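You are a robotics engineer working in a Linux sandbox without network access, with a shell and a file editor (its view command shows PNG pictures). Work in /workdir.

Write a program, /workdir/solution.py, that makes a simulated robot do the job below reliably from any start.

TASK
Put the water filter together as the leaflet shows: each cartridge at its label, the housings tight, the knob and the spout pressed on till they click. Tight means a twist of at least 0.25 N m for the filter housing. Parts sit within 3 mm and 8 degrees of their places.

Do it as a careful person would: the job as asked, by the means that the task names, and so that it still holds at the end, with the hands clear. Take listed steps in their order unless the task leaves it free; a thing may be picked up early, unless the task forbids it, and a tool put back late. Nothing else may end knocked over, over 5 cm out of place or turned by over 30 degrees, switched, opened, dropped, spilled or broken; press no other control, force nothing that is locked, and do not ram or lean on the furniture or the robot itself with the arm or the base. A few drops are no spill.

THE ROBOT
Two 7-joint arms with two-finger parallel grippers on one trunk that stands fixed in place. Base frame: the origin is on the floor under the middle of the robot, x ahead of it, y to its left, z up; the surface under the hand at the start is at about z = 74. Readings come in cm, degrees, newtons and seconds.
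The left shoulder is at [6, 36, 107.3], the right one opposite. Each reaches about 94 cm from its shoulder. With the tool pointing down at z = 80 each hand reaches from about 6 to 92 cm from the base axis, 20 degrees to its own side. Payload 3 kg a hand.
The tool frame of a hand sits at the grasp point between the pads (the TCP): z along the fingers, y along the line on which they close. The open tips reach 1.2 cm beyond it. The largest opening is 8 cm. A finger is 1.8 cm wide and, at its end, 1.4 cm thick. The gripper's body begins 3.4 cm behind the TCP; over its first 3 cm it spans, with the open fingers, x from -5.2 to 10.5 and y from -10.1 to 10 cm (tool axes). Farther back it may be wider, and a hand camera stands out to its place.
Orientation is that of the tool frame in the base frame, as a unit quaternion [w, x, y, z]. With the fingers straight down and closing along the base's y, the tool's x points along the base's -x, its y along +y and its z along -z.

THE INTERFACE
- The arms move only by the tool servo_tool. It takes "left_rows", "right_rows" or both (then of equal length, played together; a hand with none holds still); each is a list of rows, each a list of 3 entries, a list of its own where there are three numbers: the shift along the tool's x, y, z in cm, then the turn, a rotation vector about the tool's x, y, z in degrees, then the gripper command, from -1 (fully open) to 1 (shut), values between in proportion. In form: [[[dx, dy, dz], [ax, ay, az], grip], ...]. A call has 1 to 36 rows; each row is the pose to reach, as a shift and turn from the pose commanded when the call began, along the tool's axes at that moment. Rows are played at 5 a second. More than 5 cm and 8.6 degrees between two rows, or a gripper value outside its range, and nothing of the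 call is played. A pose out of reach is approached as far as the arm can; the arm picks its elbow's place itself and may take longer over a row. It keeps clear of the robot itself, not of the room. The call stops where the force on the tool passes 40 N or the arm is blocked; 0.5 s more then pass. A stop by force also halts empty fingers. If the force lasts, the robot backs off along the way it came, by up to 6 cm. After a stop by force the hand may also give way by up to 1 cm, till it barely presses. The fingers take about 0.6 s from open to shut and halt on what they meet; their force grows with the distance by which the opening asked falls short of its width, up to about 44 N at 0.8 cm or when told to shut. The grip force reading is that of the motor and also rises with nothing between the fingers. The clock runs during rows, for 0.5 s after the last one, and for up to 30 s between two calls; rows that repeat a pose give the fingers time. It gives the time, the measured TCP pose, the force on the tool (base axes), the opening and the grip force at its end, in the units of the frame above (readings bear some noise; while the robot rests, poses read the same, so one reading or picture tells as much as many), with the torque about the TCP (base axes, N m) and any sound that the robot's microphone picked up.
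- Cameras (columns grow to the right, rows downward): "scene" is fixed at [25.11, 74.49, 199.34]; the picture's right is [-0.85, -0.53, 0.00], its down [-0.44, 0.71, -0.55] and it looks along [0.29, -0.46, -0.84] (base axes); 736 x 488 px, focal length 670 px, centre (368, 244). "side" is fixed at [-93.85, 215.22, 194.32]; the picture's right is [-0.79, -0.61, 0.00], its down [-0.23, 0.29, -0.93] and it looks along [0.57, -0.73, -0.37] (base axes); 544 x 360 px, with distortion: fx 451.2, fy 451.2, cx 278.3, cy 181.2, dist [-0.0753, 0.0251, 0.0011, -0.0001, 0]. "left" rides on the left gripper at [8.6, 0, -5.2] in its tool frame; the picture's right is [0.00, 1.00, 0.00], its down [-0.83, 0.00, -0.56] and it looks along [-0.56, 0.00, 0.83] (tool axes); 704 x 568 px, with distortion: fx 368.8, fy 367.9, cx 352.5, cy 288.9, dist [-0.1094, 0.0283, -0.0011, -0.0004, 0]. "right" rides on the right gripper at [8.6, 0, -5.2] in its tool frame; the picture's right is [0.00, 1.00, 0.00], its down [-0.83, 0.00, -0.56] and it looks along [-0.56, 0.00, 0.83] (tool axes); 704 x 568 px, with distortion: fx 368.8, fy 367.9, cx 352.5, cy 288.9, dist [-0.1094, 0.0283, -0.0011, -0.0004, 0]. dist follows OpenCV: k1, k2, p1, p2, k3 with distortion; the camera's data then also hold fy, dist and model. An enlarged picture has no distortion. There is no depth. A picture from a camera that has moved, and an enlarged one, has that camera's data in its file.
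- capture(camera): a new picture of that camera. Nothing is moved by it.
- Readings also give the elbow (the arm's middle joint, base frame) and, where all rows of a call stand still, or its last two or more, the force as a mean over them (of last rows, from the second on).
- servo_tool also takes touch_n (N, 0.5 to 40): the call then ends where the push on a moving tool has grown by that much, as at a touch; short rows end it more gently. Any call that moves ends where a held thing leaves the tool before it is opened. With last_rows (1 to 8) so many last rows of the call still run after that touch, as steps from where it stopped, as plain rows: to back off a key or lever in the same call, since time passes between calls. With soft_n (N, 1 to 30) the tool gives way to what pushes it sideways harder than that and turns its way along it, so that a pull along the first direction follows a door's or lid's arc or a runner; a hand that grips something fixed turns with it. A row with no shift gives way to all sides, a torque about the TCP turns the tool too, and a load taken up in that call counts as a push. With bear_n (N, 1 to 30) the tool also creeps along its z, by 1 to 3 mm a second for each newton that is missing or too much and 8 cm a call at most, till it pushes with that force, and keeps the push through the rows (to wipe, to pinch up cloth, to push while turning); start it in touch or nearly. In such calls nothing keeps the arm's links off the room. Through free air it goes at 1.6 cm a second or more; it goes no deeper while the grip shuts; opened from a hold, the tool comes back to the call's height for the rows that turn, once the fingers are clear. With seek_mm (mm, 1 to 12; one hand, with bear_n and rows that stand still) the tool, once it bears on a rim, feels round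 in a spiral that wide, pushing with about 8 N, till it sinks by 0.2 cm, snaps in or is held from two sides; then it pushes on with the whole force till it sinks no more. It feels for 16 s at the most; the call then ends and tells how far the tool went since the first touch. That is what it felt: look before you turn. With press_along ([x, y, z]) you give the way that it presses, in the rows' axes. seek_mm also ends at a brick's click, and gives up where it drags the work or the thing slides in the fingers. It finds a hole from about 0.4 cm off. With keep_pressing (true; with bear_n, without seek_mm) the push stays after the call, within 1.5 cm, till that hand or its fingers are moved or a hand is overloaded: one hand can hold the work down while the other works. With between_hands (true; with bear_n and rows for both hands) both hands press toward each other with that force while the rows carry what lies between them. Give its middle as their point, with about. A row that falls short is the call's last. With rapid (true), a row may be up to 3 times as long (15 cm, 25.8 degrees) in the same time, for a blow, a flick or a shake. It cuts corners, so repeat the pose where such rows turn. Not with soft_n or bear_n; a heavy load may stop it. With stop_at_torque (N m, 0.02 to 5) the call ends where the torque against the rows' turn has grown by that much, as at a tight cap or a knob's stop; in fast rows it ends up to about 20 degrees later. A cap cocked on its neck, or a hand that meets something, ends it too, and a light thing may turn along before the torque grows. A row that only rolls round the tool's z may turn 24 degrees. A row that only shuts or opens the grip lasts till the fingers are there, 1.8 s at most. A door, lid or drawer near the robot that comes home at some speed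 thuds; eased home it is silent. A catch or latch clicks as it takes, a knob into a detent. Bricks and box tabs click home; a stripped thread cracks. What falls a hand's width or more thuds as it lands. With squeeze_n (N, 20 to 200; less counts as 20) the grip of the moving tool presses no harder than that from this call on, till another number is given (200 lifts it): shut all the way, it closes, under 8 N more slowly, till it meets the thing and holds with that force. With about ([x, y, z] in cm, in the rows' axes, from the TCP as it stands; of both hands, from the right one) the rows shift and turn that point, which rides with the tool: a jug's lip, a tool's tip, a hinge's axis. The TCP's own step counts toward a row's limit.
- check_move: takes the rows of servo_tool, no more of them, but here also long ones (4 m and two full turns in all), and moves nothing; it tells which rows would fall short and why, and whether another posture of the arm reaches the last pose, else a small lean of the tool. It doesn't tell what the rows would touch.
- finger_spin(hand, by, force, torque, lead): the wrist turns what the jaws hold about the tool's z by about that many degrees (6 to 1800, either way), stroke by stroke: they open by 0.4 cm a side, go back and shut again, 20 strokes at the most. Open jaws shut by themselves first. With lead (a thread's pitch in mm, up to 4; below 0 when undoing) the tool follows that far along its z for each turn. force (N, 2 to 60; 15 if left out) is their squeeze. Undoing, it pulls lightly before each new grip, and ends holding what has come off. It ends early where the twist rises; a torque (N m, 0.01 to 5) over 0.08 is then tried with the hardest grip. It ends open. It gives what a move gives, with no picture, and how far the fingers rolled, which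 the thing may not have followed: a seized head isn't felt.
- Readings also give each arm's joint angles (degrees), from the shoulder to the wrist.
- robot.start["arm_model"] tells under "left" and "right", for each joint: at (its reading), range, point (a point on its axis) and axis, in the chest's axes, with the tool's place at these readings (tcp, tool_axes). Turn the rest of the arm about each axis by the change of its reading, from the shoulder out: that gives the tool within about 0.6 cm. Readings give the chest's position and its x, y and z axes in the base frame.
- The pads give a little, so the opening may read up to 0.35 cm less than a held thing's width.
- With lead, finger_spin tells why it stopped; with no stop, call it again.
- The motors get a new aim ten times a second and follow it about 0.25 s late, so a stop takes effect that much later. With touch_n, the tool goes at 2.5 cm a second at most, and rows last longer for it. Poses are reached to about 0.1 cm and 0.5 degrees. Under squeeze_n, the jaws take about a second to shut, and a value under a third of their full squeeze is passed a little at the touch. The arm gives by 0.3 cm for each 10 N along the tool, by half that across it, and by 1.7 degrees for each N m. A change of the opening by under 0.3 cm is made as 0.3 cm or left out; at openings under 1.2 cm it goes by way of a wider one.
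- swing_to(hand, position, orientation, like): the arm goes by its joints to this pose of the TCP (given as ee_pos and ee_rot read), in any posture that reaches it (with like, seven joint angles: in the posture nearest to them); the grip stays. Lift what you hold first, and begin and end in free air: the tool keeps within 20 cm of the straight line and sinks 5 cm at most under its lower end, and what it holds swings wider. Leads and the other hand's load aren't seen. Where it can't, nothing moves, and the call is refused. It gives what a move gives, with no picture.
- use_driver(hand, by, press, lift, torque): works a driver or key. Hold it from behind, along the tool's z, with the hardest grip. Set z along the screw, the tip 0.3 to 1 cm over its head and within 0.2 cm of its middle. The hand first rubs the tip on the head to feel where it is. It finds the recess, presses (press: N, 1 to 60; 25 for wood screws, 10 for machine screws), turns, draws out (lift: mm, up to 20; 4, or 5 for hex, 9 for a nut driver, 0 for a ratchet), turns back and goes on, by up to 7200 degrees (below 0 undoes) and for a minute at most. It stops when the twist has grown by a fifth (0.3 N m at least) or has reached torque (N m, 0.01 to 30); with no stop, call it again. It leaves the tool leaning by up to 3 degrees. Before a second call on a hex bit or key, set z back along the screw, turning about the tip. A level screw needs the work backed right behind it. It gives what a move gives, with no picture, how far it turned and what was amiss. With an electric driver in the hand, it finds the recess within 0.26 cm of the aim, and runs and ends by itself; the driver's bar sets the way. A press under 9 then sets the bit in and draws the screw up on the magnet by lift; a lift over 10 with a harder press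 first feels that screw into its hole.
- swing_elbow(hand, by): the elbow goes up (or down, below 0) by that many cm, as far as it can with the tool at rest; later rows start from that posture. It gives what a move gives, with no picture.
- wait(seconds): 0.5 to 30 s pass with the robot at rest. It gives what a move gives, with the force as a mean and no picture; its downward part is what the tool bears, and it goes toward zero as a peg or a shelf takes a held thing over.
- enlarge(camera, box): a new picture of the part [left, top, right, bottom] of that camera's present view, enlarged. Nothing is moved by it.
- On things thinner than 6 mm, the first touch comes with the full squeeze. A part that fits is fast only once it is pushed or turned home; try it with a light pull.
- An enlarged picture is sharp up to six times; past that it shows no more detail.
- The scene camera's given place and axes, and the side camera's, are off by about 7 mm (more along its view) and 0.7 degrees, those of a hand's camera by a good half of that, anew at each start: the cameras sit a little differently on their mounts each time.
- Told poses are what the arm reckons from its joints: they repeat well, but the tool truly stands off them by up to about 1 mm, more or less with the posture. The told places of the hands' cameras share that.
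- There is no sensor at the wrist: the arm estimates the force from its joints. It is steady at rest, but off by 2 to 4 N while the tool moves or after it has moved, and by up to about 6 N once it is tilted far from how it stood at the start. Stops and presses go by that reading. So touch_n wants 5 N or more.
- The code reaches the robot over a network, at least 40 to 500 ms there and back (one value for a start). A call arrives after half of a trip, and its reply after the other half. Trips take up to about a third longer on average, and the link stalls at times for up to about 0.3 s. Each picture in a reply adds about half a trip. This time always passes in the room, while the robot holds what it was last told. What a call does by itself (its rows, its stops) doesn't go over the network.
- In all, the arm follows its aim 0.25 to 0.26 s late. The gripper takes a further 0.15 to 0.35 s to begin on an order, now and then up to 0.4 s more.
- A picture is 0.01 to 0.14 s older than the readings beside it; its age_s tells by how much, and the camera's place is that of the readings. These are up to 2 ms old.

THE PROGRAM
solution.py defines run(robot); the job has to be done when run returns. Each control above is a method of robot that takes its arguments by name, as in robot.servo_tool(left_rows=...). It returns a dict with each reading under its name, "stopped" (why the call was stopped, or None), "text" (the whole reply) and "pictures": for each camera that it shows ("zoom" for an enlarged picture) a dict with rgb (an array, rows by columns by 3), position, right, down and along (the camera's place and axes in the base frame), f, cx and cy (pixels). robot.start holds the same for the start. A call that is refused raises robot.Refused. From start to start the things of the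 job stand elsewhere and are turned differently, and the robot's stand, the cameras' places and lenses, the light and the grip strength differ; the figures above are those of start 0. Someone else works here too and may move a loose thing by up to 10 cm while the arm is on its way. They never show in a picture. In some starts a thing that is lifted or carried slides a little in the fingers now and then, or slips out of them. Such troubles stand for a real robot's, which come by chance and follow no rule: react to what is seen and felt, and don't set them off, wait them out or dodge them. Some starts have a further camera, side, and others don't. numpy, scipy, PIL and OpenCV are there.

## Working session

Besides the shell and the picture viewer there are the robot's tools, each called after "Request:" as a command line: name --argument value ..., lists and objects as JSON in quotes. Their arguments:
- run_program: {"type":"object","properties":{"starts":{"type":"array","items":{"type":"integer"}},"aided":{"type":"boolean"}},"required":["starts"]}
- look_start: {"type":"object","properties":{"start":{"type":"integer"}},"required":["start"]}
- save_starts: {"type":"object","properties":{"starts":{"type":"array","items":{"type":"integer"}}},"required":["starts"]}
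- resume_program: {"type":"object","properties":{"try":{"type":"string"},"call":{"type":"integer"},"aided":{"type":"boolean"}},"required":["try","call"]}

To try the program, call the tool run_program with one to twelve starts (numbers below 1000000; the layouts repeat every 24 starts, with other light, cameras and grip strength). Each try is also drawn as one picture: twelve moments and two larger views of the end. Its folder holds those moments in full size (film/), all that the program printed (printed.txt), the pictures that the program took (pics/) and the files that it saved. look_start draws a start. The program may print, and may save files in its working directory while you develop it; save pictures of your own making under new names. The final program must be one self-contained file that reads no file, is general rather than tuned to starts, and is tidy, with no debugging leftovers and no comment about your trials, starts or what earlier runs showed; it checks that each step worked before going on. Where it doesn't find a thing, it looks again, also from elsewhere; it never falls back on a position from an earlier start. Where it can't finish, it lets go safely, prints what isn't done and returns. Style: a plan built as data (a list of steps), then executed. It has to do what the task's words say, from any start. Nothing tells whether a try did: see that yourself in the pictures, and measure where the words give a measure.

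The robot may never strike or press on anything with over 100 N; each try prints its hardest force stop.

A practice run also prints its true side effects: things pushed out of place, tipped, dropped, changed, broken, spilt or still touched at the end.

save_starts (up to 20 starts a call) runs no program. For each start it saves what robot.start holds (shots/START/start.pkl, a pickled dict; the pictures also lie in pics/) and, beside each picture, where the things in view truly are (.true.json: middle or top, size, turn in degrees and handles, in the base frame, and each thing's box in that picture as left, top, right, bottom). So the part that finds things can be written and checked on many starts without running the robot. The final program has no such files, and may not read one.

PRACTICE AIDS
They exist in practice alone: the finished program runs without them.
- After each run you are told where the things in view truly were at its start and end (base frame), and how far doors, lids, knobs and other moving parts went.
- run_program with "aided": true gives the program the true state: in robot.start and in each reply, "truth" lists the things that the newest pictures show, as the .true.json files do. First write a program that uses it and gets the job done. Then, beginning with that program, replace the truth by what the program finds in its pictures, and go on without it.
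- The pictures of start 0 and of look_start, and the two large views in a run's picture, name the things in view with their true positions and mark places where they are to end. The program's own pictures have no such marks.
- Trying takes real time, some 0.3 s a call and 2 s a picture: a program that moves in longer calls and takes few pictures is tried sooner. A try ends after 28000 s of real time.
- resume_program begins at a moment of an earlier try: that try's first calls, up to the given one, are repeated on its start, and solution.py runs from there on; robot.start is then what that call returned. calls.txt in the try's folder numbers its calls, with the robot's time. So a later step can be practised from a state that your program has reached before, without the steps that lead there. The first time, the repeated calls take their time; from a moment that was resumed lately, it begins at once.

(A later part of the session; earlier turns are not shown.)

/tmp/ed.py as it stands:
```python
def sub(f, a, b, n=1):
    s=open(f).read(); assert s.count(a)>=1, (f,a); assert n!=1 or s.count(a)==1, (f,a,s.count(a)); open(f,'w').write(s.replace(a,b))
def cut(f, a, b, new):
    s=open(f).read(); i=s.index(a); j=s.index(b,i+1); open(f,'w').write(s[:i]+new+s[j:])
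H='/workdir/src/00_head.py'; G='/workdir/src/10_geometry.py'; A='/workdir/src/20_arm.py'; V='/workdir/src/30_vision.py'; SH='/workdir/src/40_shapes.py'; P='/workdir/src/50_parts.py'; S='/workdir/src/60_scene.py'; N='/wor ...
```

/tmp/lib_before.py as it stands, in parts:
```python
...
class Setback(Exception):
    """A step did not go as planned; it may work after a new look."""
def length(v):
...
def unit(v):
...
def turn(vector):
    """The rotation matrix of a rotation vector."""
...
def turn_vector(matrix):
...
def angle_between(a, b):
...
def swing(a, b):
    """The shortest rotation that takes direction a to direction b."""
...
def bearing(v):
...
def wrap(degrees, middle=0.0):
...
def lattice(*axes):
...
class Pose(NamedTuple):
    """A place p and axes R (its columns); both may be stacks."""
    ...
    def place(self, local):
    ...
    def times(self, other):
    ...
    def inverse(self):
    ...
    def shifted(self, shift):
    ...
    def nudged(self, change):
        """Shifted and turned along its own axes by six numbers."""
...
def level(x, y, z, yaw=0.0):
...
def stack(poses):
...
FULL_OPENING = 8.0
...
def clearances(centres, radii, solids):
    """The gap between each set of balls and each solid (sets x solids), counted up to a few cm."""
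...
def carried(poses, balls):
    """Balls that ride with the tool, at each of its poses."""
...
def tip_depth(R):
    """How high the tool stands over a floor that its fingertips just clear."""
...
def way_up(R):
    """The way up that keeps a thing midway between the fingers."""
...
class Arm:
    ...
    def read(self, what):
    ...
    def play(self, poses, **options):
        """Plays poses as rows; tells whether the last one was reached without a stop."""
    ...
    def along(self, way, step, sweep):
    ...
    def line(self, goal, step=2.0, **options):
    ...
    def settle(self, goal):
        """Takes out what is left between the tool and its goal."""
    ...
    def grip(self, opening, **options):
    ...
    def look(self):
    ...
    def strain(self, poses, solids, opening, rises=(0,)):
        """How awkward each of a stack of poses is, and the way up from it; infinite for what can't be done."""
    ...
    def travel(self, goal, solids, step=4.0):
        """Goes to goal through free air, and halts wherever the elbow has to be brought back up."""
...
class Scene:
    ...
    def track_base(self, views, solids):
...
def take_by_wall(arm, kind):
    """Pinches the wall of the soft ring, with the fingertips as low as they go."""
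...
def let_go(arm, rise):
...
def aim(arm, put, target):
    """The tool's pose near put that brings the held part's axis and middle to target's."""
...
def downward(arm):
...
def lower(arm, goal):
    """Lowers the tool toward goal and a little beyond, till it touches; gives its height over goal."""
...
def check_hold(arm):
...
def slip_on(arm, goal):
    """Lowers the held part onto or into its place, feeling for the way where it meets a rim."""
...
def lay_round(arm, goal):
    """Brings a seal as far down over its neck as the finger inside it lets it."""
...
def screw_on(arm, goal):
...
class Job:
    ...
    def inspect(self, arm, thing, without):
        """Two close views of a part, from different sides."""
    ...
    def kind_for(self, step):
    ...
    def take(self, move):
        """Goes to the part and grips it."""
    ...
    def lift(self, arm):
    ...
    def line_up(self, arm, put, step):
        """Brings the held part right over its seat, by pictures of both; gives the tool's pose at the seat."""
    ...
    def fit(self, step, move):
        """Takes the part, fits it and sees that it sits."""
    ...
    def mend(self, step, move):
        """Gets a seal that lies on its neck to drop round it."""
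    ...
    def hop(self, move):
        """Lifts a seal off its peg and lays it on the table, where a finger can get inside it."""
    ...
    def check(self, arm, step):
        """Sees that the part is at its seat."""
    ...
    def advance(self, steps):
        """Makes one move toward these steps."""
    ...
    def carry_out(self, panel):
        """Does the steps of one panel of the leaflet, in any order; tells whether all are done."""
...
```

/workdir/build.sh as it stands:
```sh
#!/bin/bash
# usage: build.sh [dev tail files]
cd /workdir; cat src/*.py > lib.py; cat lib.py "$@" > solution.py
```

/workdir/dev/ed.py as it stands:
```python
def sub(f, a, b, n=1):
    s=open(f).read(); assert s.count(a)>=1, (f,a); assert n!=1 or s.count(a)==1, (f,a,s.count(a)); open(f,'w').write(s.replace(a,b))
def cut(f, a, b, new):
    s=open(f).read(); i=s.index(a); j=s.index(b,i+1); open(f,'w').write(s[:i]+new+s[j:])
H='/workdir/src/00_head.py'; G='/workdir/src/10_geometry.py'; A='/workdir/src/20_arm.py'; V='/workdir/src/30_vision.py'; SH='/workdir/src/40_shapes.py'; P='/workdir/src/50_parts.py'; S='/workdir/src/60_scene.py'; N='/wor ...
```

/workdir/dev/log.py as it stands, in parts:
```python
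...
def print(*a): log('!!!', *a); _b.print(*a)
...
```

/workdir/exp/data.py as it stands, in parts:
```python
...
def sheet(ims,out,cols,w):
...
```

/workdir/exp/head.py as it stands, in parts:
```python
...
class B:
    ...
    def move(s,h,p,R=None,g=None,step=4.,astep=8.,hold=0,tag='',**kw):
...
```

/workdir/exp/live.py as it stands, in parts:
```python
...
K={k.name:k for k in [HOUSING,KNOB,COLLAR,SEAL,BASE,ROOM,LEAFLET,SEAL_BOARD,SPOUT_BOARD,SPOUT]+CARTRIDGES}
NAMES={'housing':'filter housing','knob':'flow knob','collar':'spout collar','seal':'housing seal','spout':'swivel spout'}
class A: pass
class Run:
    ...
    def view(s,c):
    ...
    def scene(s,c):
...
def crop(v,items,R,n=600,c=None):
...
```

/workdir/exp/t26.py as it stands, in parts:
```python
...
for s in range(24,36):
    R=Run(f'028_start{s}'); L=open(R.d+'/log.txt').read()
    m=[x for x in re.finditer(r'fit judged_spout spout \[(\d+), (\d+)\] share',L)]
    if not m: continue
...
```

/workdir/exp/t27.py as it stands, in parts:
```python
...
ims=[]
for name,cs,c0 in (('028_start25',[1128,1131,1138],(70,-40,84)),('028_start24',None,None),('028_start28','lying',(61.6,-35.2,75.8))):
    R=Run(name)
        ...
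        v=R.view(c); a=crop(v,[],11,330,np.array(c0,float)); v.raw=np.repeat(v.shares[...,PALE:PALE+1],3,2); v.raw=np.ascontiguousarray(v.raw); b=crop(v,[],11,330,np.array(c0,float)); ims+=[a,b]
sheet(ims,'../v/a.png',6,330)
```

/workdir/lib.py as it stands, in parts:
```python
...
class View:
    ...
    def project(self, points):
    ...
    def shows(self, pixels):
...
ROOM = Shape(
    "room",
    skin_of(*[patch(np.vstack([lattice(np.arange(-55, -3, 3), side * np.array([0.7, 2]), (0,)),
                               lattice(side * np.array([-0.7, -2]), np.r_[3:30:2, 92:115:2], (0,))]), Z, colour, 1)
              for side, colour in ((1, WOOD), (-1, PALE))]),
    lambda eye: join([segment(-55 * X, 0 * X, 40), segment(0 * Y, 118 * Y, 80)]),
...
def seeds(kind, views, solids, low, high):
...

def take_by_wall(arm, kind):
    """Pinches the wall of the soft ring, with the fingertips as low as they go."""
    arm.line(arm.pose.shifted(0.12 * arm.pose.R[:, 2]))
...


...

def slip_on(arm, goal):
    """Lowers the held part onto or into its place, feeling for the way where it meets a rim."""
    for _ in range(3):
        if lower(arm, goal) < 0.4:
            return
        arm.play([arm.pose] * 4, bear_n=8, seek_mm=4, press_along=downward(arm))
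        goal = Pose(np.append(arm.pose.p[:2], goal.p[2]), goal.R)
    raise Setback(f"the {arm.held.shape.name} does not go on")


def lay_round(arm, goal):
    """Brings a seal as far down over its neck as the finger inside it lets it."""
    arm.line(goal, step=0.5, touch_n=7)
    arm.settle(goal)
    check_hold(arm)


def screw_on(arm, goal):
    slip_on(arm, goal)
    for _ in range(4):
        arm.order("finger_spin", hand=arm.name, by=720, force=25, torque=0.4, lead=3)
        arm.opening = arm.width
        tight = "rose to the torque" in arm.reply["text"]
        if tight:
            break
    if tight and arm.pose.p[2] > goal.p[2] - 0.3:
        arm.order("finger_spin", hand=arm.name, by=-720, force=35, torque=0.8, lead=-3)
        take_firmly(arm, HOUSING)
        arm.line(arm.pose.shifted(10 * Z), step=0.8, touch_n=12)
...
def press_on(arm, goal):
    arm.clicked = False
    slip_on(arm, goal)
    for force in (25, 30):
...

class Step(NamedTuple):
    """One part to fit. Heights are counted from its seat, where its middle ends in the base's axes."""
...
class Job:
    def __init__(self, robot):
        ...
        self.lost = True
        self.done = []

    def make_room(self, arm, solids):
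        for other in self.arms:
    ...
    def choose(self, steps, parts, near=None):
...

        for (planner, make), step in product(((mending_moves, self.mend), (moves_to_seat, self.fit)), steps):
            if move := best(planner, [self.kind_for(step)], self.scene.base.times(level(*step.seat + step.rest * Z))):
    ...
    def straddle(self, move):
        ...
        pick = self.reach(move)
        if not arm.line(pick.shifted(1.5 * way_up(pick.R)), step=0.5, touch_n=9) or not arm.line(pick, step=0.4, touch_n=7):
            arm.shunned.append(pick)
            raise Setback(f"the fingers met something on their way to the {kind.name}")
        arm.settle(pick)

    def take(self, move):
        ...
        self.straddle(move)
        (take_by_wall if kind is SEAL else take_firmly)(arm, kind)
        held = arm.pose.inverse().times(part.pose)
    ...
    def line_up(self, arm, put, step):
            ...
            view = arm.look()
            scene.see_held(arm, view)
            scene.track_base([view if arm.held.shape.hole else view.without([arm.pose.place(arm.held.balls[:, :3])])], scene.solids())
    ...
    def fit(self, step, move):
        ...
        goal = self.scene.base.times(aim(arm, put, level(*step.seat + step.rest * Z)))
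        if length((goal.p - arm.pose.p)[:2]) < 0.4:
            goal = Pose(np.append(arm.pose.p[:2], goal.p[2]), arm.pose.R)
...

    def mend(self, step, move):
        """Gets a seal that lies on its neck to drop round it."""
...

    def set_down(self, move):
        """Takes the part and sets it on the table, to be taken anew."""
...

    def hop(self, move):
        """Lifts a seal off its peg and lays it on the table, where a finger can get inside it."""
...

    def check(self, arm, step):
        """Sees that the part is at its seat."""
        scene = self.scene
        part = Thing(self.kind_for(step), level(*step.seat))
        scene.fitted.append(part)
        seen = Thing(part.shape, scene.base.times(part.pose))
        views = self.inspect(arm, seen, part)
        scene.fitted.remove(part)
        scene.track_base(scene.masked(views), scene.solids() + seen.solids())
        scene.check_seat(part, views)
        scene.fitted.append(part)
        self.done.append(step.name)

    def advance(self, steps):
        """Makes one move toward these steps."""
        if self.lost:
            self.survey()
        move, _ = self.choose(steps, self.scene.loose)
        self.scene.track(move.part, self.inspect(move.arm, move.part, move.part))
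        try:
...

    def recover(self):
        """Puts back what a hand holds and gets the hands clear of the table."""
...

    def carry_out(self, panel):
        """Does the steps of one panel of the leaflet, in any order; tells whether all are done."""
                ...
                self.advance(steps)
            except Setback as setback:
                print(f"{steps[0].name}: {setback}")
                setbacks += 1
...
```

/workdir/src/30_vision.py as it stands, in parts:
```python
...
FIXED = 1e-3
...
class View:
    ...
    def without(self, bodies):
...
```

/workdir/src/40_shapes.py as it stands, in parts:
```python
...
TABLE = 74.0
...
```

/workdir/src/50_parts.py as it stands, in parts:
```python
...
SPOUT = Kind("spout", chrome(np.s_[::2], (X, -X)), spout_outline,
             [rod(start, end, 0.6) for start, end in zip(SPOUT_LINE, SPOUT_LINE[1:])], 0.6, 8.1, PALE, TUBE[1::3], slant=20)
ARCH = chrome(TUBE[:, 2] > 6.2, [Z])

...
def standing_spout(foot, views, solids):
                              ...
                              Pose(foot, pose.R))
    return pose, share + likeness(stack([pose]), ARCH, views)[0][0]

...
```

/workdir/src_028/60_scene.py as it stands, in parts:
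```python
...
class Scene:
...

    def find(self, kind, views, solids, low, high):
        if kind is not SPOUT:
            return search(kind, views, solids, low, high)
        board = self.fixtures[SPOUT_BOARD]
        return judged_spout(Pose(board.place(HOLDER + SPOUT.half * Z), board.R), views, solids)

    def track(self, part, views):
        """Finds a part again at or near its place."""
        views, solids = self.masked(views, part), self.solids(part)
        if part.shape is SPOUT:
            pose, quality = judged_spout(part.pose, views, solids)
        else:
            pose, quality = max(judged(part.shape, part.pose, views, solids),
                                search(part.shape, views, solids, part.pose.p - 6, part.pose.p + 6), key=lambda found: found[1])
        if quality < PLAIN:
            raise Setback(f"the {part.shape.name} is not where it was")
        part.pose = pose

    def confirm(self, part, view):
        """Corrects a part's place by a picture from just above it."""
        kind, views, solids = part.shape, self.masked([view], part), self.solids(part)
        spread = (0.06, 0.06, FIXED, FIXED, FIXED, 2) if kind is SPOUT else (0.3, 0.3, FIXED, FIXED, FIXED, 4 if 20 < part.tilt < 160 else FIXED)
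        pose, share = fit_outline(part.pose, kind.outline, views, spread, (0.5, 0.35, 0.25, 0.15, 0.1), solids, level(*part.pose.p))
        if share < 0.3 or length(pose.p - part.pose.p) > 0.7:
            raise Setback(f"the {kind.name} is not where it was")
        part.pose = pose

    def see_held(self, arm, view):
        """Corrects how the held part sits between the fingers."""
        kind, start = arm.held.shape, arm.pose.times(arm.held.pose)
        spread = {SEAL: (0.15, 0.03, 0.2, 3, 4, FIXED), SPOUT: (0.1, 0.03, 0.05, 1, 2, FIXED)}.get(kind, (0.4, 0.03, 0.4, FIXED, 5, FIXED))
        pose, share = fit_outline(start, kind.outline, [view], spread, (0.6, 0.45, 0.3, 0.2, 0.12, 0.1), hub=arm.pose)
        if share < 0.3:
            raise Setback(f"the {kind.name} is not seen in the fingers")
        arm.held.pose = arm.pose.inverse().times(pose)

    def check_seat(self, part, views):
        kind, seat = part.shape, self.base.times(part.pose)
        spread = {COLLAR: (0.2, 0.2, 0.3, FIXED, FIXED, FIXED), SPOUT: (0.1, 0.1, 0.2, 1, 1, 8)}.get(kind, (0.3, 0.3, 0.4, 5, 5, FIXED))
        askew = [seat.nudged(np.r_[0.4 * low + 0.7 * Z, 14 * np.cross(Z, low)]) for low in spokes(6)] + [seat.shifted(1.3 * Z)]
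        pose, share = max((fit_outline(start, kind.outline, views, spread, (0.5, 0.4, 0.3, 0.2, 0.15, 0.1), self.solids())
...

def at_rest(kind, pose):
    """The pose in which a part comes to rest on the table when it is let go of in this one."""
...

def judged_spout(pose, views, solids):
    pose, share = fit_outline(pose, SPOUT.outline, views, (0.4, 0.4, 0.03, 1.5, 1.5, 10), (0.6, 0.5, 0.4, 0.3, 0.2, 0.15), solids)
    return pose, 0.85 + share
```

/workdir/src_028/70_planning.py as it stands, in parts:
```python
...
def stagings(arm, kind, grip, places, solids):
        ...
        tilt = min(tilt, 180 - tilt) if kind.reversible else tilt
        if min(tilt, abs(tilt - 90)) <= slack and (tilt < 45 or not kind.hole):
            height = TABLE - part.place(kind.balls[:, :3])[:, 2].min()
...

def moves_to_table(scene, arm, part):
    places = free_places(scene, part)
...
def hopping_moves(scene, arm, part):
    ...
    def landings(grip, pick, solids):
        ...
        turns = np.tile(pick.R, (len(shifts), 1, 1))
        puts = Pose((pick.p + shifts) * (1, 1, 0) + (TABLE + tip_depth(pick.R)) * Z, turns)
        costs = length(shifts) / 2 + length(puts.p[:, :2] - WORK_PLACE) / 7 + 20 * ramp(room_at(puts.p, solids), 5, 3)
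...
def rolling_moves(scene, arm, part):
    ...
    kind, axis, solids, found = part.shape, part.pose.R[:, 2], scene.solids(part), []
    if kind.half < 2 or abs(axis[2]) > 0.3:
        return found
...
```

```bash
cd /workdir; wc -l exp/o1.txt exp/o2.txt; cat > /tmp/e2.py <<'E'
exec(open('/workdir/dev/ed.py').read())
cut(S,"    def find(self, kind","def at_rest(",'''    def find(self, kind, views, solids, low, high):
        """The pose and quality of the likeliest part of a kind: between two corners, or the spout in its holder or socket."""
        feet = (self.fixtures[SPOUT_BOARD].place(HOLDER), self.base.place(SOCKET)) if kind is SPOUT else ()
        standing = best_of([(None, 0.0)] + [standing_spout(foot, views, solids) for foot in feet])
        return standing if standing[1] > PLAIN - 0.15 else search(kind, views, solids, low, high)

    def track(self, part, views):
        """Finds a part again at or near its place."""
        kind, views = part.shape, self.masked(views, part)
        if kind is SPOUT:
            board, share = fit_outline(self.fixtures[SPOUT_BOARD], SPOUT_BOARD.outline, views, ON_LEVEL, (0.7, 0.5, 0.3, 0.2), self.solids())
            if share > 0.35:
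                self.fixtures[SPOUT_BOARD] = board
        solids = self.solids(part)
        pose, quality = best_of([judged(kind, part.pose, views, solids), self.find(kind, views, solids, part.pose.p - 6, part.pose.p + 6)])
        if quality < PLAIN:
            raise Setback(f"the {kind.name} is not where it was")
        part.pose = pose

    def confirm(self, part, view):
        """Corrects a part's place by a picture from just above it."""
        kind, views, solids = part.shape, self.masked([view], part), self.solids(part)
        if kind is SPOUT and part.tilt < 10:
            pose, share = part.pose, likeness(stack([part.pose]), ARCH, views)[0][0] - 0.2
        else:
            spread = (0.3, 0.3, FIXED, FIXED, FIXED, 4 if 20 < part.tilt < 160 else FIXED)
            pose, share = fit_outline(part.pose, kind.outline, views, spread, (0.5, 0.35, 0.25, 0.15, 0.1), solids, level(*part.pose.p))
        if share < 0.3 or length(pose.p - part.pose.p) > 0.7:
            raise Setback(f"the {kind.name} is not where it was")
        part.pose = pose

    def check_seat(self, part, views):
        kind, seat = part.shape, self.base.times(part.pose)
        askew = [seat.nudged(np.r_[0.4 * low + 0.7 * Z, 14 * np.cross(Z, low)]) for low in spokes(6)] + [seat.shifted(1.3 * Z)]
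        pose, share = best_of(fit_outline(start, kind.outline, views, (0.3, 0.3, 0.4, 5, 5, FIXED), (0.5, 0.4, 0.3, 0.2, 0.15, 0.1), self.solids())
                              for start in [seat] + askew * (kind is SEAL))
        if share < (0.5 if kind is SEAL else 0.25) or length(pose.p - seat.p) > 0.35 or length(turn_vector(seat.R.T @ pose.R)) > 6:
            raise Setback(f"the {kind.name} does not sit at its place")


def see_held(arm, view):
    """Corrects how the held part sits between the fingers; it may have slid there."""
    kind = arm.held.shape
    spread = {SEAL: (0.15, 0.03, 0.2, 3, 4, FIXED), SPOUT: (0.1, 0.03, 0.05, 1, 2, FIXED)}.get(kind, (0.4, 0.03, 0.4, FIXED, 5, FIXED))

    def fitted(x, z, angle):
        hub = arm.pose.nudged(np.array([x, 0, z, 0, angle, 0]))
        return fit_outline(hub.times(arm.held.pose), kind.outline, [view], spread, (0.6, 0.45, 0.3, 0.2, 0.12, 0.1), hub=hub)

    pose, share = fitted(0, 0, 0)
    if share < 0.7 and kind is not SPOUT:
        slid = best_of(fitted(*slide) for slide in product((-1, 0, 1), (0, 0.8, 1.6, 2.4), (-8, 0, 8)))
        if slid[1] > share + 0.25:
            pose, share = slid
    if share < 0.3:
        raise Setback(f"the {kind.name} is not seen in the fingers")
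    arm.held.pose = arm.pose.inverse().times(pose)


''')
s=open(S).read(); open(S,'w').write(s[:s.index("\n\ndef judged_spout")])
E
python3 /tmp/e2.py; tail -12 src/60_scene.py; ./build.sh; cd exp; export OMP_NUM_THREADS=1 OPENBLAS_NUM_THREADS=1; cat > t28.py <<'E'
from live import *
import re,time
for s in range(24,36):
    if s%2!=int(sys.argv[1]): continue
    R=Run(f'028_start{s}'); L=open(R.d+'/log.txt').read(); C=sorted(R.M)
    sets=[]
    m=list(re.finditer(r'fit judged_spout spout \[(\d+), (\d+), \d+\] share',L))
    for x in m[:1]+m[1:][-1:]:
        k=C.index(int(x[1])); cs=C[k:k+12]; sets.append(('survey',cs,cs[-1]))
    for x in list(re.finditer(r'fit judged_spout spout \[(\d+), (\d+)\] share',L))[:1]: sets.append(('close',[int(x[1]),int(x[2])],int(x[2])))
    for x in re.finditer(r'fit check_seat spout \[(\d+), (\d+)\] share',L): sets.append(('seat',[int(x[1]),int(x[2])],int(x[2])))
    for x in re.finditer(r'fit confirm spout \[(\d+)\] share',L): sets.append(('confirm',[int(x[1])],int(x[1]))); break
    for tag,cs,c in sets:
        vs=[R.view(c) for c in cs]; cc=C[min(C.index(c)+(13 if tag=='survey' and cs[0]<10 else 0),len(C)-1)]; sc=R.scene(cc); t=R.M[c]['truth']['swivel spout'][0]
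        sc.loose=[p for p in sc.loose if p.shape is not SPOUT]; sc.fitted=[p for p in sc.fitted if p.shape is not SPOUT]
        mv=sc.masked(vs); out=[]
        for foot in (sc.fixtures[SPOUT_BOARD].place(HOLDER), sc.base.place(SOCKET)):
            p,q=standing_spout(foot,mv,sc.solids()); lk=likeness(stack([p]),ARCH,mv)[0][0]
            e=np.array(t['centre'])-p.place((0,-3.6,0))
            out.append('q %.2f lk %.2f %s'%(q,lk,'err %s yaw %.1f'%(e,wrap(t['yaw']-bearing(p.R[:,0]))) if length(e)<3 else '--'))
        print(s,'%-7s'%tag,cs[0],' | '.join(out),flush=True)
E
python3 t28.py 0 > o1.txt 2>&1 & python3 t28.py 1 > o2.txt 2>&1; wait; cat o1.txt o2.txt | sort -k2,2 -k1,1
```

```text
  124 exp/o1.txt
  119 exp/o2.txt
  243 total
            pose, share = slid
    if share < 0.3:
        raise Setback(f"the {kind.name} is not seen in the fingers")
    arm.held.pose = arm.pose.inverse().times(pose)


def at_rest(kind, pose):
    """The pose in which a part comes to rest on the table when it is let go of in this one."""
    axis = pose.R[:, 2]
    if abs(axis[2]) > 0.7:
        return Pose(np.append(pose.p[:2], TABLE + kind.half), swing(Z, np.sign(axis[2]) * Z))
    return Pose(np.append(pose.p[:2], TABLE + kind.radius), swing(Z, unit(axis * (1, 1, 0))))
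24 close   761 q 1.31 lk 0.89 err [ 0.11  0.02 -0.02] yaw 0.3 | q 0.02 lk 0.00 --
25 close   1024 q 1.34 lk 0.89 err [ 0.14 -0.04 -0.06] yaw -0.9 | q 0.02 lk 0.00 --
26 close   757 q 1.46 lk 0.88 err [ 0.17 -0.04 -0.06] yaw -0.4 | q 0.03 lk 0.00 --
28 close   735 q 1.26 lk 0.87 err [ 0.06 -0.15 -0.1 ] yaw 0.5 | q 0.06 lk 0.00 --
30 close   653 q 1.30 lk 0.90 err [ 0.07  0.04 -0.11] yaw 0.7 | q 0.32 lk 0.00 --
31 close   747 q 1.41 lk 0.88 err [ 0.11 -0.02 -0.07] yaw -1.6 | q 0.09 lk 0.00 --
33 close   793 q 1.34 lk 0.88 err [ 0.14 -0.09 -0.05] yaw 0.1 | q 0.02 lk 0.00 --
34 close   672 q 1.32 lk 0.91 err [-0.02 -0.1  -0.06] yaw 0.6 | q 0.00 lk 0.00 --
35 close   781 q 1.29 lk 0.89 err [ 0.08 -0.06 -0.09] yaw 0.7 | q 0.05 lk 0.00 --
24 confirm 769 q 1.21 lk 0.78 err [-0.06  0.21 -0.09] yaw -3.8 | q 0.00 lk 0.00 --
25 confirm 1034 q 1.31 lk 0.80 err [ 0.08 -0.01 -0.08] yaw -1.2 | q 0.12 lk 0.00 --
26 confirm 765 q 1.35 lk 0.86 err [ 0.14  0.14 -0.08] yaw -2.2 | q 0.00 lk 0.00 --
28 confirm 741 q 1.16 lk 0.73 err [ 0.08  0.08 -0.09] yaw -1.6 | q 0.00 lk 0.00 --
30 confirm 659 q 1.30 lk 0.82 err [ 0.08  0.17 -0.09] yaw -1.8 | q 0.00 lk 0.00 --
31 confirm 755 q 1.37 lk 0.83 err [ 0.08  0.02 -0.09] yaw -0.1 | q 0.00 lk 0.00 --
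33 confirm 802 q 1.39 lk 0.83 err [ 0.07 -0.12 -0.08] yaw 0.3 | q 0.00 lk 0.00 --
34 confirm 680 q 1.27 lk 0.83 err [-0.08  0.07 -0.08] yaw -2.7 | q 0.00 lk 0.00 --
35 confirm 787 q 1.25 lk 0.81 err [ 0.03  0.09 -0.1 ] yaw -1.3 | q 0.00 lk 0.00 --
24 seat    788 q 0.25 lk 0.21 -- | q 1.07 lk 0.66 err [ 0.16 -0.    0.04] yaw -2.2
26 seat    789 q 0.46 lk 0.43 -- | q 1.37 lk 0.77 err [ 0.01  0.04 -0.04] yaw 0.8
30 seat    679 q 0.34 lk 0.29 -- | q 1.39 lk 0.72 err [ 0.03  0.07 -0.03] yaw 0.0
31 seat    776 q 0.24 lk 0.21 -- | q 1.32 lk 0.67 err [ 0.07 -0.03 -0.04] yaw 0.5
33 seat    826 q 0.51 lk 0.47 -- | q 1.33 lk 0.71 err [-0.06 -0.13 -0.06] yaw -1.2
34 seat    701 q 0.62 lk 0.59 -- | q 1.33 lk 0.73 err [-0.02 -0.03 -0.04] yaw -0.7
35 seat    806 q 0.20 lk 0.15 -- | q 1.26 lk 0.69 err [ 0.05  0.02 -0.02] yaw 0.1
24 survey  400 q 1.33 lk 0.92 err [-0.01  0.02 -0.08] yaw -0.3 | q 0.73 lk 0.60 --
24 survey  5 q 1.35 lk 0.92 err [-0.07  0.05 -0.09] yaw 0.7 | q 0.74 lk 0.60 --
25 survey  1362 q 1.39 lk 0.94 err [ 0.15 -0.11 -0.05] yaw 0.7 | q 0.58 lk 0.52 --
25 survey  5 q 1.23 lk 0.84 err [ 0.   -0.01 -0.11] yaw 0.7 | q 0.68 lk 0.55 --
26 survey  401 q 1.38 lk 0.91 err [ 0.1  -0.   -0.09] yaw 1.8 | q 0.69 lk 0.57 --
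26 survey  5 q 1.42 lk 0.91 err [ 0.16 -0.04 -0.08] yaw 1.1 | q 0.74 lk 0.62 --
27 survey  5 q 1.51 lk 0.92 err [ 0.17 -0.1  -0.06] yaw 1.4 | q 0.75 lk 0.62 --
28 survey  1018 q 0.50 lk 0.40 -- | q 0.58 lk 0.50 --
28 survey  5 q 1.50 lk 0.91 err [ 0.18 -0.07 -0.05] yaw 0.7 | q 0.73 lk 0.57 --
29 survey  5 q 1.24 lk 0.81 err [-0.01 -0.08 -0.11] yaw 1.0 | q 0.66 lk 0.56 --
29 survey  928 q 1.36 lk 0.92 err [ 0.1  -0.12 -0.06] yaw 1.1 | q 0.66 lk 0.54 --
30 survey  398 q 1.34 lk 0.88 err [ 0.19 -0.02 -0.06] yaw 2.2 | q 0.72 lk 0.60 --
30 survey  5 q 1.32 lk 0.88 err [ 0.2  -0.02 -0.05] yaw 2.2 | q 0.74 lk 0.61 --
31 survey  161 q 1.43 lk 0.92 err [ 0.2  -0.13 -0.05] yaw 1.9 | q 0.78 lk 0.64 --
31 survey  5 q 1.36 lk 0.88 err [ 0.13 -0.06 -0.08] yaw 2.1 | q 0.76 lk 0.62 --
32 survey  1111 q 1.47 lk 0.92 err [ 0.17 -0.11 -0.05] yaw 1.5 | q 0.67 lk 0.50 --
32 survey  5 q 1.42 lk 0.92 err [ 0.18 -0.14 -0.04] yaw 1.3 | q 0.85 lk 0.71 --
33 survey  5 q 1.32 lk 0.83 err [ 0.04 -0.1  -0.09] yaw 1.8 | q 0.70 lk 0.57 --
33 survey  531 q 1.35 lk 0.87 err [ 0.07 -0.1  -0.08] yaw 2.1 | q 0.64 lk 0.54 --
34 survey  5 q 1.23 lk 0.86 err [-0.13 -0.02 -0.11] yaw 0.6 | q 0.63 lk 0.54 --
34 survey  602 q 1.33 lk 0.95 err [ 0.01 -0.09 -0.06] yaw 0.9 | q 0.65 lk 0.55 --
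35 survey  432 q 1.39 lk 0.92 err [ 0.15 -0.1  -0.06] yaw 0.4 | q 0.76 lk 0.64 --
35 survey  5 q 1.34 lk 0.89 err [ 0.07 -0.05 -0.1 ] yaw 2.2 | q 0.77 lk 0.62 --
```

```bash
cd /workdir; cat > /tmp/e3.py <<'E'
exec(open('/workdir/dev/ed.py').read())
sub(P,"    return pose, share + likeness(stack([pose]), ARCH, views)[0][0]","    return pose, share + 0.12 + likeness(stack([pose]), ARCH, views)[0][0]")
sub(S,"standing if standing[1] > PLAIN - 0.15 else search(kind, views, solids, low, high)","standing if standing[1] > PLAIN else search(kind, views, solids, low, high)")
sub(S,"""        pose, quality = best_of([judged(kind, part.pose, views, solids), self.find(kind, views, solids, part.pose.p - 6, part.pose.p + 6)])
""","""        pose, quality = self.find(kind, views, solids, part.pose.p - 6, part.pose.p + 6)
        if kind is not SPOUT or part.tilt > 10:
            pose, quality = best_of([(pose, quality), judged(kind, part.pose, views, solids)])
""")
E
python3 /tmp/e3.py; ./build.sh; cd exp; export OMP_NUM_THREADS=1 OPENBLAS_NUM_THREADS=1; cat > t29.py <<'E'
from live import *
import re,time
import lib
R=Run('028_start28'); L=open(R.d+'/log.txt').read(); C=sorted(R.M)
m=list(re.finditer(r'fit judged_spout spout \[(\d+), (\d+), \d+\] share',L)); ims=[]
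_j=lib.judged
def j(kind,pose,views,solids):
    r=_j(kind,pose,views,solids); print('      judged',r[0].p,'q %.2f'%r[1], 'lk %.2f'%likeness(stack([r[0]]),kind.skin,views)[0][0]); return r
lib.judged=j
for x in [m[1],m[-1]]:
    k=C.index(int(x[1])); cs=C[k:k+12]; c=cs[-1]; vs=[R.view(c) for c in cs]; sc=R.scene(c); t=R.M[c]['truth']['swivel spout'][0]
    sc.loose=[]; mv=sc.masked(vs); room=sc.fixtures[ROOM].p; t0=time.time()
    print(list(islice(seeds(SPOUT,mv,sc.solids(),(30,room[1]),(room[0],66)),8)))
    p,q=sc.find(SPOUT,mv,sc.solids(),(30,room[1]),(room[0],66)); print(cs[0],q,p.place((0,-3.6,0)),t,p.R,'%.1fs'%(time.time()-t0))
    for v in sorted([v for v in vs if v.shows(v.project(p.p))],key=lambda v:length(v.pose.p-p.p))[:3]: ims.append(crop(v,[(SPOUT,p)],12,500))
sheet(ims,'../v/a.png',3,500)
E
python3 t29.py
```

```text
[array([59.  , 12.79, 77.7 ]), array([102.5 ,  46.79,  74.95]), array([ 95.  , -61.21,  74.4 ]), array([ 80.  , -61.21,  74.4 ]), array([ 32.  , -61.21,  74.4 ]), array([59.5 ,  8.79, 77.7 ]), array([102.5 , -61.21,  74.4 ]), array([ 54.  , -39.21,  75.5 ])]
116 1.545678435250284 [ 62.3  -39.9   83.24] {'name': 'swivel spout', 'centre': [62.5, -40.0, 83.2], 'size': [1.2, 8.4, 16.2], 'yaw': -88.0, 'tilt': 1, 'foot_top_z': [75.1, 91.4]} [[-0.01  1.   -0.02]
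 [-1.   -0.01 -0.01]
 [-0.01  0.02  1.  ]] 0.8s
[array([ 55.  , -36.21,  76.05]), array([ 55.5 , -31.71,  76.05]), array([ 69.5 , -33.71,  75.5 ]), array([62.5 , 12.79, 78.25]), array([ 57.  , -37.71,  76.05]), array([ 72.  , -15.21,  78.8 ]), array([59.5 , 12.29, 77.7 ]), array([ 79.  , -61.21,  74.4 ])]
      judged [ 62.54 -31.74  75.86] q 1.42 lk 0.88
      judged [ 62.54 -31.74  75.88] q 1.42 lk 0.88
      judged [ 62.54 -31.74  75.86] q 1.42 lk 0.88
      judged [ 64.68 -32.33  75.66] q 0.88 lk 0.65
      judged [62.83  4.91 78.03] q 1.16 lk 0.76
      judged [70.32  8.05 78.43] q 1.03 lk 0.78
      judged [67.13  5.85 78.37] q 0.90 lk 0.74
      judged [69.5  14.75 78.19] q 0.78 lk 0.61
      judged [ 62.55 -31.75  75.85] q 1.42 lk 0.88
      judged [72.56 -8.41 77.6 ] q 0.87 lk 0.77
      judged [72.42 -7.22 77.75] q 1.41 lk 0.78
      judged [ 65.57 -16.38  77.58] q 0.81 lk 0.70
      judged [ 68.77 -16.02  77.96] q 0.75 lk 0.66
      judged [60.81  5.01 78.54] q 0.91 lk 0.69
      judged [65.91  5.87 78.8 ] q 0.73 lk 0.64
      judged [59.57  9.18 76.9 ] q 0.77 lk 0.64
      judged [ 87.05 -61.77  74.61] q 0.97 lk 0.62
1018 1.422036212663075 [ 61.62 -35.23  75.77] {'name': 'swivel spout', 'centre': [61.6, -35.2, 75.8], 'size': [1.2, 8.4, 16.2], 'yaw': -112.0, 'tilt': 90, 'foot_top_z': [75.2, 76.4]} [[ 0.02  0.26 -0.97]
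 [-0.03  0.97  0.26]
 [ 1.    0.02  0.02]] 9.6s
```

```bash
cd /workdir; cat > /tmp/e4.py <<'E'
exec(open('/workdir/dev/ed.py').read())
cut(S,"    def find(self, kind","    def track(self, part",'''    def find(self, kind, views, solids, low, high):
        """The pose and quality of the likeliest part of a kind: between two corners, or the spout in its holder or socket."""
        if kind is SPOUT:
            feet = self.fixtures[SPOUT_BOARD].place(HOLDER), self.base.place(SOCKET)
            pose, quality = best_of(standing_spout(foot, views, solids) for foot in feet)
            if quality > PLAIN:
                return pose, quality
            views = [view.without([self.base.place(lattice((-16, 16), (-6.5, 6.5), (-3.5, 0)))]) for view in views]
        return search(kind, views, solids, low, high)

''')
E
python3 /tmp/e4.py; ./build.sh; cd exp; export OMP_NUM_THREADS=1 OPENBLAS_NUM_THREADS=1; python3 t29.py | tail -14
cat > t30.py <<'E'
from live import *
import re
ims=[]
for s in (24,26,30,32,33,35):
    R=Run(f'028_start{s}'); L=open(R.d+'/log.txt').read()
    x=list(re.finditer(r'fit check_seat collar \[(\d+), (\d+)\] share',L))[0]
    v=R.view(int(x[1])); sc=R.scene(v.number); c=sc.base.place(SOCKET+.7*Z)
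    ims.append(crop(v,[],4,300,c)); v.raw=np.ascontiguousarray(np.repeat(v.shares[...,TINTED:TINTED+1],3,2)); ims.append(crop(v,[],4,300,c))
sheet(ims,'../v/b.png',6,300)
E
python3 t30.py
```

```text
      judged [ 87.05 -61.77  74.61] q 0.97 lk 0.62
      judged [103.18  51.85  75.02] q 0.94 lk 0.60
      judged [103.54  42.06  74.74] q 0.85 lk 0.56
      judged [99.55 56.   76.83] q 0.68 lk 0.64
      judged [98.23 54.18 78.19] q 0.68 lk 0.64
      judged [ 95.59 -61.51  74.87] q 0.91 lk 0.62
      judged [101.27 -54.61  76.31] q 0.90 lk 0.60
      judged [ 99.9  -55.55  77.92] q 0.69 lk 0.63
      judged [103.3   47.67  74.93] q 0.81 lk 0.58
      judged [103.61  35.75  74.65] q 0.83 lk 0.57
      judged [100.13  49.4   78.5 ] q 0.67 lk 0.63
1018 1.422036212663075 [ 61.62 -35.23  75.77] {'name': 'swivel spout', 'centre': [61.6, -35.2, 75.8], 'size': [1.2, 8.4, 16.2], 'yaw': -112.0, 'tilt': 90, 'foot_top_z': [75.2, 76.4]} [[ 0.02  0.26 -0.97]
 [-0.03  0.97  0.26]
 [ 1.    0.02  0.02]] 6.9s
```

View /workdir/v/b.png

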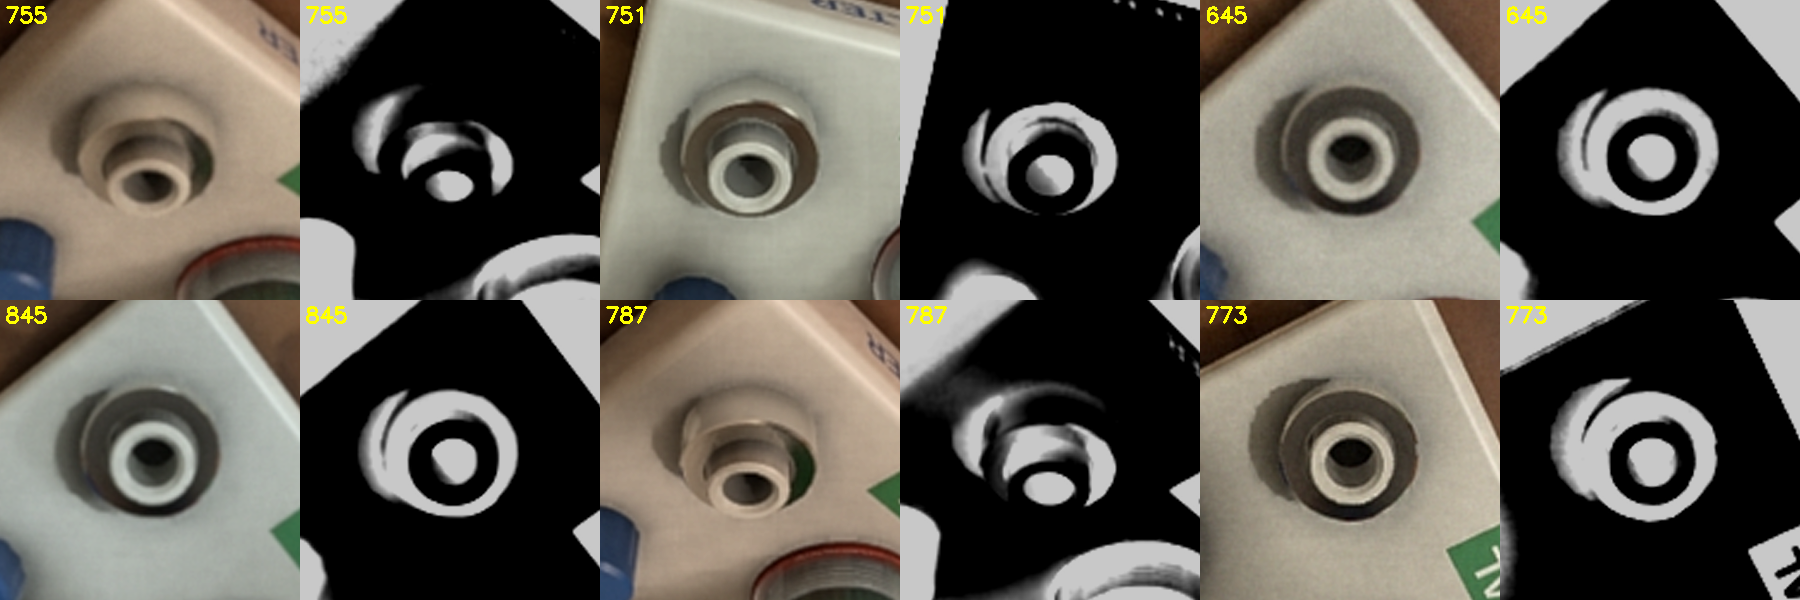

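```bash
cd /workdir; cat > /tmp/e5.py <<'E'
exec(open('/workdir/dev/ed.py').read())
# planning
sub(N,'''    if kind is SPOUT:
        return [Grip(Pose(SPOUT_GRIP, tool_axes(-90, pitch)), opening) for pitch in pitches]
''','''    if kind is SPOUT and final:
        return [Grip(Pose(SPOUT_GRIP, tool_axes(-90, pitch)), opening) for pitch in pitches]
    if kind is SPOUT:
        return [Grip(Pose(hold * Z - (tip_depth(Y_DOWN @ R) - kind.radius + back) / abs(R[0, 2]) * R[:, 2], R), opening, 10 * back)
                for R in (tool_axes(twist, pitch) for twist, pitch in product((0, 180), range(40, 121, 10)))
                for hold, back in product(kind.holds, (0, 0.15))]
'''.replace('Y_DOWN @ R','turn(90 * Y) @ R'))
sub(P,"TUBE[1::3], slant=20)","TUBE[1::3],\n             holds=(2, -1, -4), slant=20)")
sub(N,"and (tilt < 45 or not kind.hole):","and (kind is not SPOUT if tilt < 45 else not kind.hole):")
sub(N,'''def moves_to_table(''','''def standing_moves(scene, arm, part, seat):
    """Moves that take the fallen spout by its shank and stand it in the socket, pointing wherever there is room."""
    def standings(grip, pick, solids):
        local = about_z(grip.pose, TWISTS)
        poses = Pose(seat.place(local.p), seat.R @ local.R)
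        return poses, arm.strain(poses, solids, grip.opening, RISES) + abs(wrap(TWISTS)) / 60 + blocked

    if part.shape is not SPOUT:
        return []
    spouts = stack([seat.nudged(np.r_[0 * Z, twist * Z]) for twist in TWISTS])
    gaps = clearances(*carried(spouts, SPOUT.balls[SPOUT.balls[:, 2] > 0]), scene.solids(part)).min(1)
    blocked = np.where(gaps < 2, np.inf, 0)
    return carrying_moves(scene, arm, part, grips(SPOUT, False), standings)


def moves_to_table(''')
sub(N,"(TABLE + tip_depth(pick.R)) * Z, turns)","(TABLE + tip_depth(pick.R) + 0.25) * Z, turns)")
sub(N,"if kind.half < 2 or abs(axis[2]) > 0.3:","if kind.half < 2 or kind is SPOUT or abs(axis[2]) > 0.3:")
# scene
sub(S,'''    if share < 0.3:
        raise Setback(f"the {kind.name} is not seen in the fingers")
    arm.held.pose = arm.pose.inverse().times(pose)
''','''    if share > 0.3:
        arm.held.pose = arm.pose.inverse().times(pose)
    elif kind is not SPOUT:
        raise Setback(f"the {kind.name} is not seen in the fingers")
''')
sub(S,'''swing(Z, np.sign(axis[2]) * Z))''','''swing(axis, np.sign(axis[2]) * Z) @ pose.R)''')
sub(S,'''swing(Z, unit(axis * (1, 1, 0))))''','''swing(axis, unit(axis * (1, 1, 0))) @ pose.R)''')
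cut(S,"    def check_seat(","def see_held",'''    def check_seat(self, part, views):
        """Sees that a seal or a cartridge sits at its place."""
        kind, seat, solids = part.shape, self.base.times(part.pose), self.solids(part)
        askew = [seat.nudged(np.r_[0.4 * low + 0.7 * Z, 14 * np.cross(Z, low)]) for low in spokes(6)] + [seat.shifted(1.3 * Z)]
        pose, share = best_of(fit_outline(start, kind.outline, views, (0.3, 0.3, 0.4, 5, 5, FIXED), (0.5, 0.4, 0.3, 0.2, 0.15, 0.1), solids)
                              for start in [seat] + askew * (kind is SEAL))
        if share < (0.5 if kind is SEAL else 0.25) or length(pose.p - seat.p) > 0.35 or length(turn_vector(seat.R.T @ pose.R)) > 6:
            raise Setback(f"the {kind.name} does not sit at its place")

    def check_spout(self, part, views):
        """Sees that the spout points to the labels' side."""
        pose, quality = standing_spout(self.base.place(SOCKET), self.masked(views, part), self.solids(part))
        if quality > PLAIN and angle_between(pose.R[:, 0], self.base.R[:, 0]) > 4:
            raise Setback("the spout points aside")


''')
# fitting
sub(F,'''def take_by_wall(arm, kind):
    """Pinches the wall of the soft ring, with the fingertips as low as they go."""''','''def take_low(arm, kind):
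    """Pinches something thin, with the fingertips as low as they go."""''')
cut(F,"def slip_on(","def lay_round(",'''def slip_on(arm, goal):
    """Lowers the held part onto its place, feeling for the way where it meets a rim; gives the tool's pose there."""
    rest = goal.times(arm.held.pose).p[2]
    for _ in range(3):
        if lower(arm, goal) > 0.4:
            with suppress(Setback):
                see_held(arm, arm.look())
        over = arm.pose.times(arm.held.pose).p[2] - rest
        if over < 0.4:
            return arm.pose.shifted(-over * Z)
        arm.play([arm.pose] * 4, bear_n=8, seek_mm=4, press_along=downward(arm))
        goal = arm.pose.shifted((rest - arm.pose.times(arm.held.pose).p[2]) * Z)
    raise Setback(f"the {arm.held.shape.name} does not go on")


def slip_in(arm, goal):
    """Lowers the spout at goal, and then at one place after another round it, till its foot goes into the hole."""
    if lower(arm, goal) < 1.7:
        return
    for shift in np.vstack([0.35 * spokes(6), 0.7 * spokes(10)]):
        above = goal.shifted((arm.pose.p[2] + 2.5 - goal.p[2]) * Z)
        arm.play(arm.along([arm.pose, above, above.shifted(shift)], 1, 6))
        if lower(arm, goal.shifted(shift)) < 1.7:
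            return
    raise Setback("the spout does not go in")


''')
sub(F,'''def screw_on(arm, goal):
    slip_on(arm, goal)''','''def screw_on(arm, goal):
    goal = slip_on(arm, goal)''')
sub(F,'''    arm.clicked = False
    slip_on(arm, goal)''','''    arm.clicked = False
    (slip_in if arm.held.shape is SPOUT else slip_on)(arm, goal)''')
sub(F,'''class Step(NamedTuple):''','''def swivel(arm, goal):
    """Turns the held spout about its shank till the tool faces as at goal."""
    angle = wrap(bearing(goal.R[:, 1]) - bearing(arm.pose.R[:, 1]))
    spout = arm.pose.times(arm.held.pose)
    arm.play([spout.nudged(np.r_[0 * Z, share * angle * Z]).times(arm.held.pose.inverse()) for share in np.linspace(0, 1, 12)])


class Step(NamedTuple):''')
# job
sub(J,"        self.done = []\n","        self.done = []\n        self.spout_clicked = False\n")
sub(J,"product(((mending_moves, self.mend), (moves_to_seat, self.fit)), steps):","product(((mending_moves, self.mend), (moves_to_seat, self.fit), (standing_moves, self.stand)), steps):")
sub(J,'''        if not arm.line(pick.shifted(1.5 * way_up(pick.R)), step=0.5, touch_n=9) or not arm.line(pick, step=0.4, touch_n=7):
            arm.shunned.append(pick)
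            raise Setback(f"the fingers met something on their way to the {kind.name}")
        arm.settle(pick)
''','''        if arm.line(pick.shifted(1.5 * way_up(pick.R)), step=0.5, touch_n=9) and arm.line(pick, step=0.4, touch_n=7):
            arm.settle(pick)
        elif length(arm.pose.p - pick.p) > 0.3:
            arm.shunned.append(pick)
            raise Setback(f"the fingers met something on their way to the {kind.name}")
''')
sub(J,"(take_by_wall if kind is SEAL else take_firmly)(arm, kind)","(take_low if kind is SEAL or kind is SPOUT and part.tilt > 60 else take_firmly)(arm, kind)")
sub(J,"            scene.see_held(arm, view)","            see_held(arm, view)")
cut(J,"        if length((goal.p - arm.pose.p)[:2]) < 0.4:","    def mend(",'''        if self.spout_clicked:
            swivel(arm, goal)
        elif length((goal.p - arm.pose.p)[:2]) < 0.4 and step.kind is not SPOUT:
            step.fit(arm, Pose(np.append(arm.pose.p[:2], goal.p[2]), arm.pose.R))
        else:
            self.lift(arm)
            step.fit(arm, self.line_up(arm, put, step))
        self.spout_clicked = step.kind is SPOUT
        if arm.held:
            let_go(arm, step.entry + 3)
        self.check(arm, step)

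''')
cut(J,"    def set_down(","    def hop(",'''    def carry(self, move):
        """Takes the part and brings it over the place where the move ends; gives the tool's pose at that place."""
        arm, target = move.arm, move.put.times(move.pick.inverse()).times(move.part.pose)
        self.take(move)
        self.lift(arm)
        arm.travel(move.put.shifted(3.5 * Z), self.scene.solids(), step=2.5)
        see_held(arm, arm.look())
        goal = aim(arm, move.put, target)
        arm.line(goal.shifted(3 * Z), step=1)
        return goal

    def set_down(self, move):
        """Sets the part on the table, to be taken anew."""
        arm, kind = move.arm, move.part.shape
        lower(arm, self.carry(move))
        self.scene.loose.append(Thing(kind, at_rest(kind, arm.pose.times(arm.held.pose))))
        let_go(arm, RISES[-1])

    def stand(self, step, move):
        """Stands the fallen spout loosely in its socket, to be taken anew from above."""
        arm = move.arm
        slip_in(arm, self.carry(move))
        self.scene.loose.append(Thing(SPOUT, arm.pose.times(arm.held.pose)))
        let_go(arm, 0)
        arm.line(arm.pose.shifted(-6 * arm.pose.R[:, 2]), step=1.2)

''')
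cut(J,"    def check(self, arm, step):","    def advance(",'''    def check(self, arm, step):
        """Looks at the base and the fitted part. A housing, the knob and the collar have been felt to be home."""
        scene, kind = self.scene, self.kind_for(step)
        part = Thing(kind, level(*step.seat))
        scene.fitted.append(part)
        self.done.append(step.name)
        views = self.inspect(arm, Thing(kind, scene.base.times(part.pose)), part)
        try:
            scene.track_base(scene.masked(views), scene.solids())
        except Setback:
            self.lost = True
        if kind not in (HOUSING, KNOB, COLLAR):
            try:
                (scene.check_spout if kind is SPOUT else scene.check_seat)(part, views)
            except Setback:
                del scene.fitted[-1], self.done[-1]
                raise

''')
cut(J,"    def recover(self):","    def carry_out(",'''    def put_back(self, arm):
        """Lowers the held part where it was taken, or right below the hand if there is no way there."""
        check_hold(arm)
        try:
            arm.travel(arm.source.pick.shifted(4.5 * Z), self.scene.solids(), step=2.5)
        except Setback:
            check_hold(arm)
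            lower(arm, arm.pose.shifted((TABLE - arm.pose.p[2]) * Z))
        else:
            (slip_in if arm.held.shape is SPOUT else lower)(arm, arm.source.pick)

    def recover(self):
        """Frees the hands and gets them clear of the table."""
        self.lost = True
        for arm in self.arms:
            if arm.held and not self.spout_clicked:
                with suppress(Setback):
                    self.put_back(arm)
            with suppress(Setback):
                if arm.held:
                    let_go(arm, RISES[-1])
                elif arm.pose.p[2] < 92:
                    arm.grip(min(arm.width + 1.2, FULL_OPENING))
                    arm.line(arm.pose.shifted(4 * way_up(arm.pose.R)), step=1.2)

''')
sub(J,"            except Setback as setback:\n                print(","            except (Setback, ValueError) as setback:\n                print(")
E
python3 /tmp/e5.py; ./build.sh; sed -n '/^def grips/,/^def best_picks/p' src/70_planning.py
```

```text
def grips(kind, final):
    """The grips that keep the hand's body off a part; with final, only those from which it can be fitted."""
    pitches = np.arange(-kind.slant, kind.slant + 1, 10)
    opening = 2 * kind.radius + 1.4
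    if kind is SPOUT and final:
        return [Grip(Pose(SPOUT_GRIP, tool_axes(-90, pitch)), opening) for pitch in pitches]
    if kind is SPOUT:
        return [Grip(Pose(hold * Z - (tip_depth(turn(90 * Y) @ R) - kind.radius + back) / abs(R[0, 2]) * R[:, 2], R), opening, 10 * back)
                for R in (tool_axes(twist, pitch) for twist, pitch in product((0, 180), range(40, 121, 10)))
                for hold, back in product(kind.holds, (0, 0.15))]
    if kind is SEAL:
        options = [(0, kind.holds[0])] if final else product(range(-40, 41, 20), kind.holds)
        return [Grip(Pose(side * SEAL_WALL * Y, tool_axes(0, pitch)).nudged(np.array([0, 0, -hold, 0, 0, 0])), 1.7, 4 * hold + abs(pitch) / 20)
                for (pitch, hold), side in product(options, (-1, 1))]
    options = product(pitches, kind.holds[:1], (0,)) if final else product(
        range(-180, 180, 10), kind.holds, (0, 0.5, 0.9) if kind.half < 2 else (0, 0.8))
    found = [Grip(Pose(hold * Z, tool_axes(0, pitch)).nudged(np.array([0, 0, -back, 0, 0, 0])), opening,
                  5 * back * abs(np.sin(np.radians(pitch))) * (kind.half > 2))
             for pitch, hold, back in options if hold * np.cos(np.radians(pitch)) + back < max(1.0, 2 * kind.half)]
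    if 1 < kind.half < 2 and not final:
        found.append(Grip(Pose(-0.3 * X, np.stack([Y, Z, X], 1)), opening))
    return [grip for grip in found if clearances(*carried(stack([grip.pose]), BODY_BALLS), kind.solids).min() > -0.1]


def best_picks(arm, part, options, solids):
```

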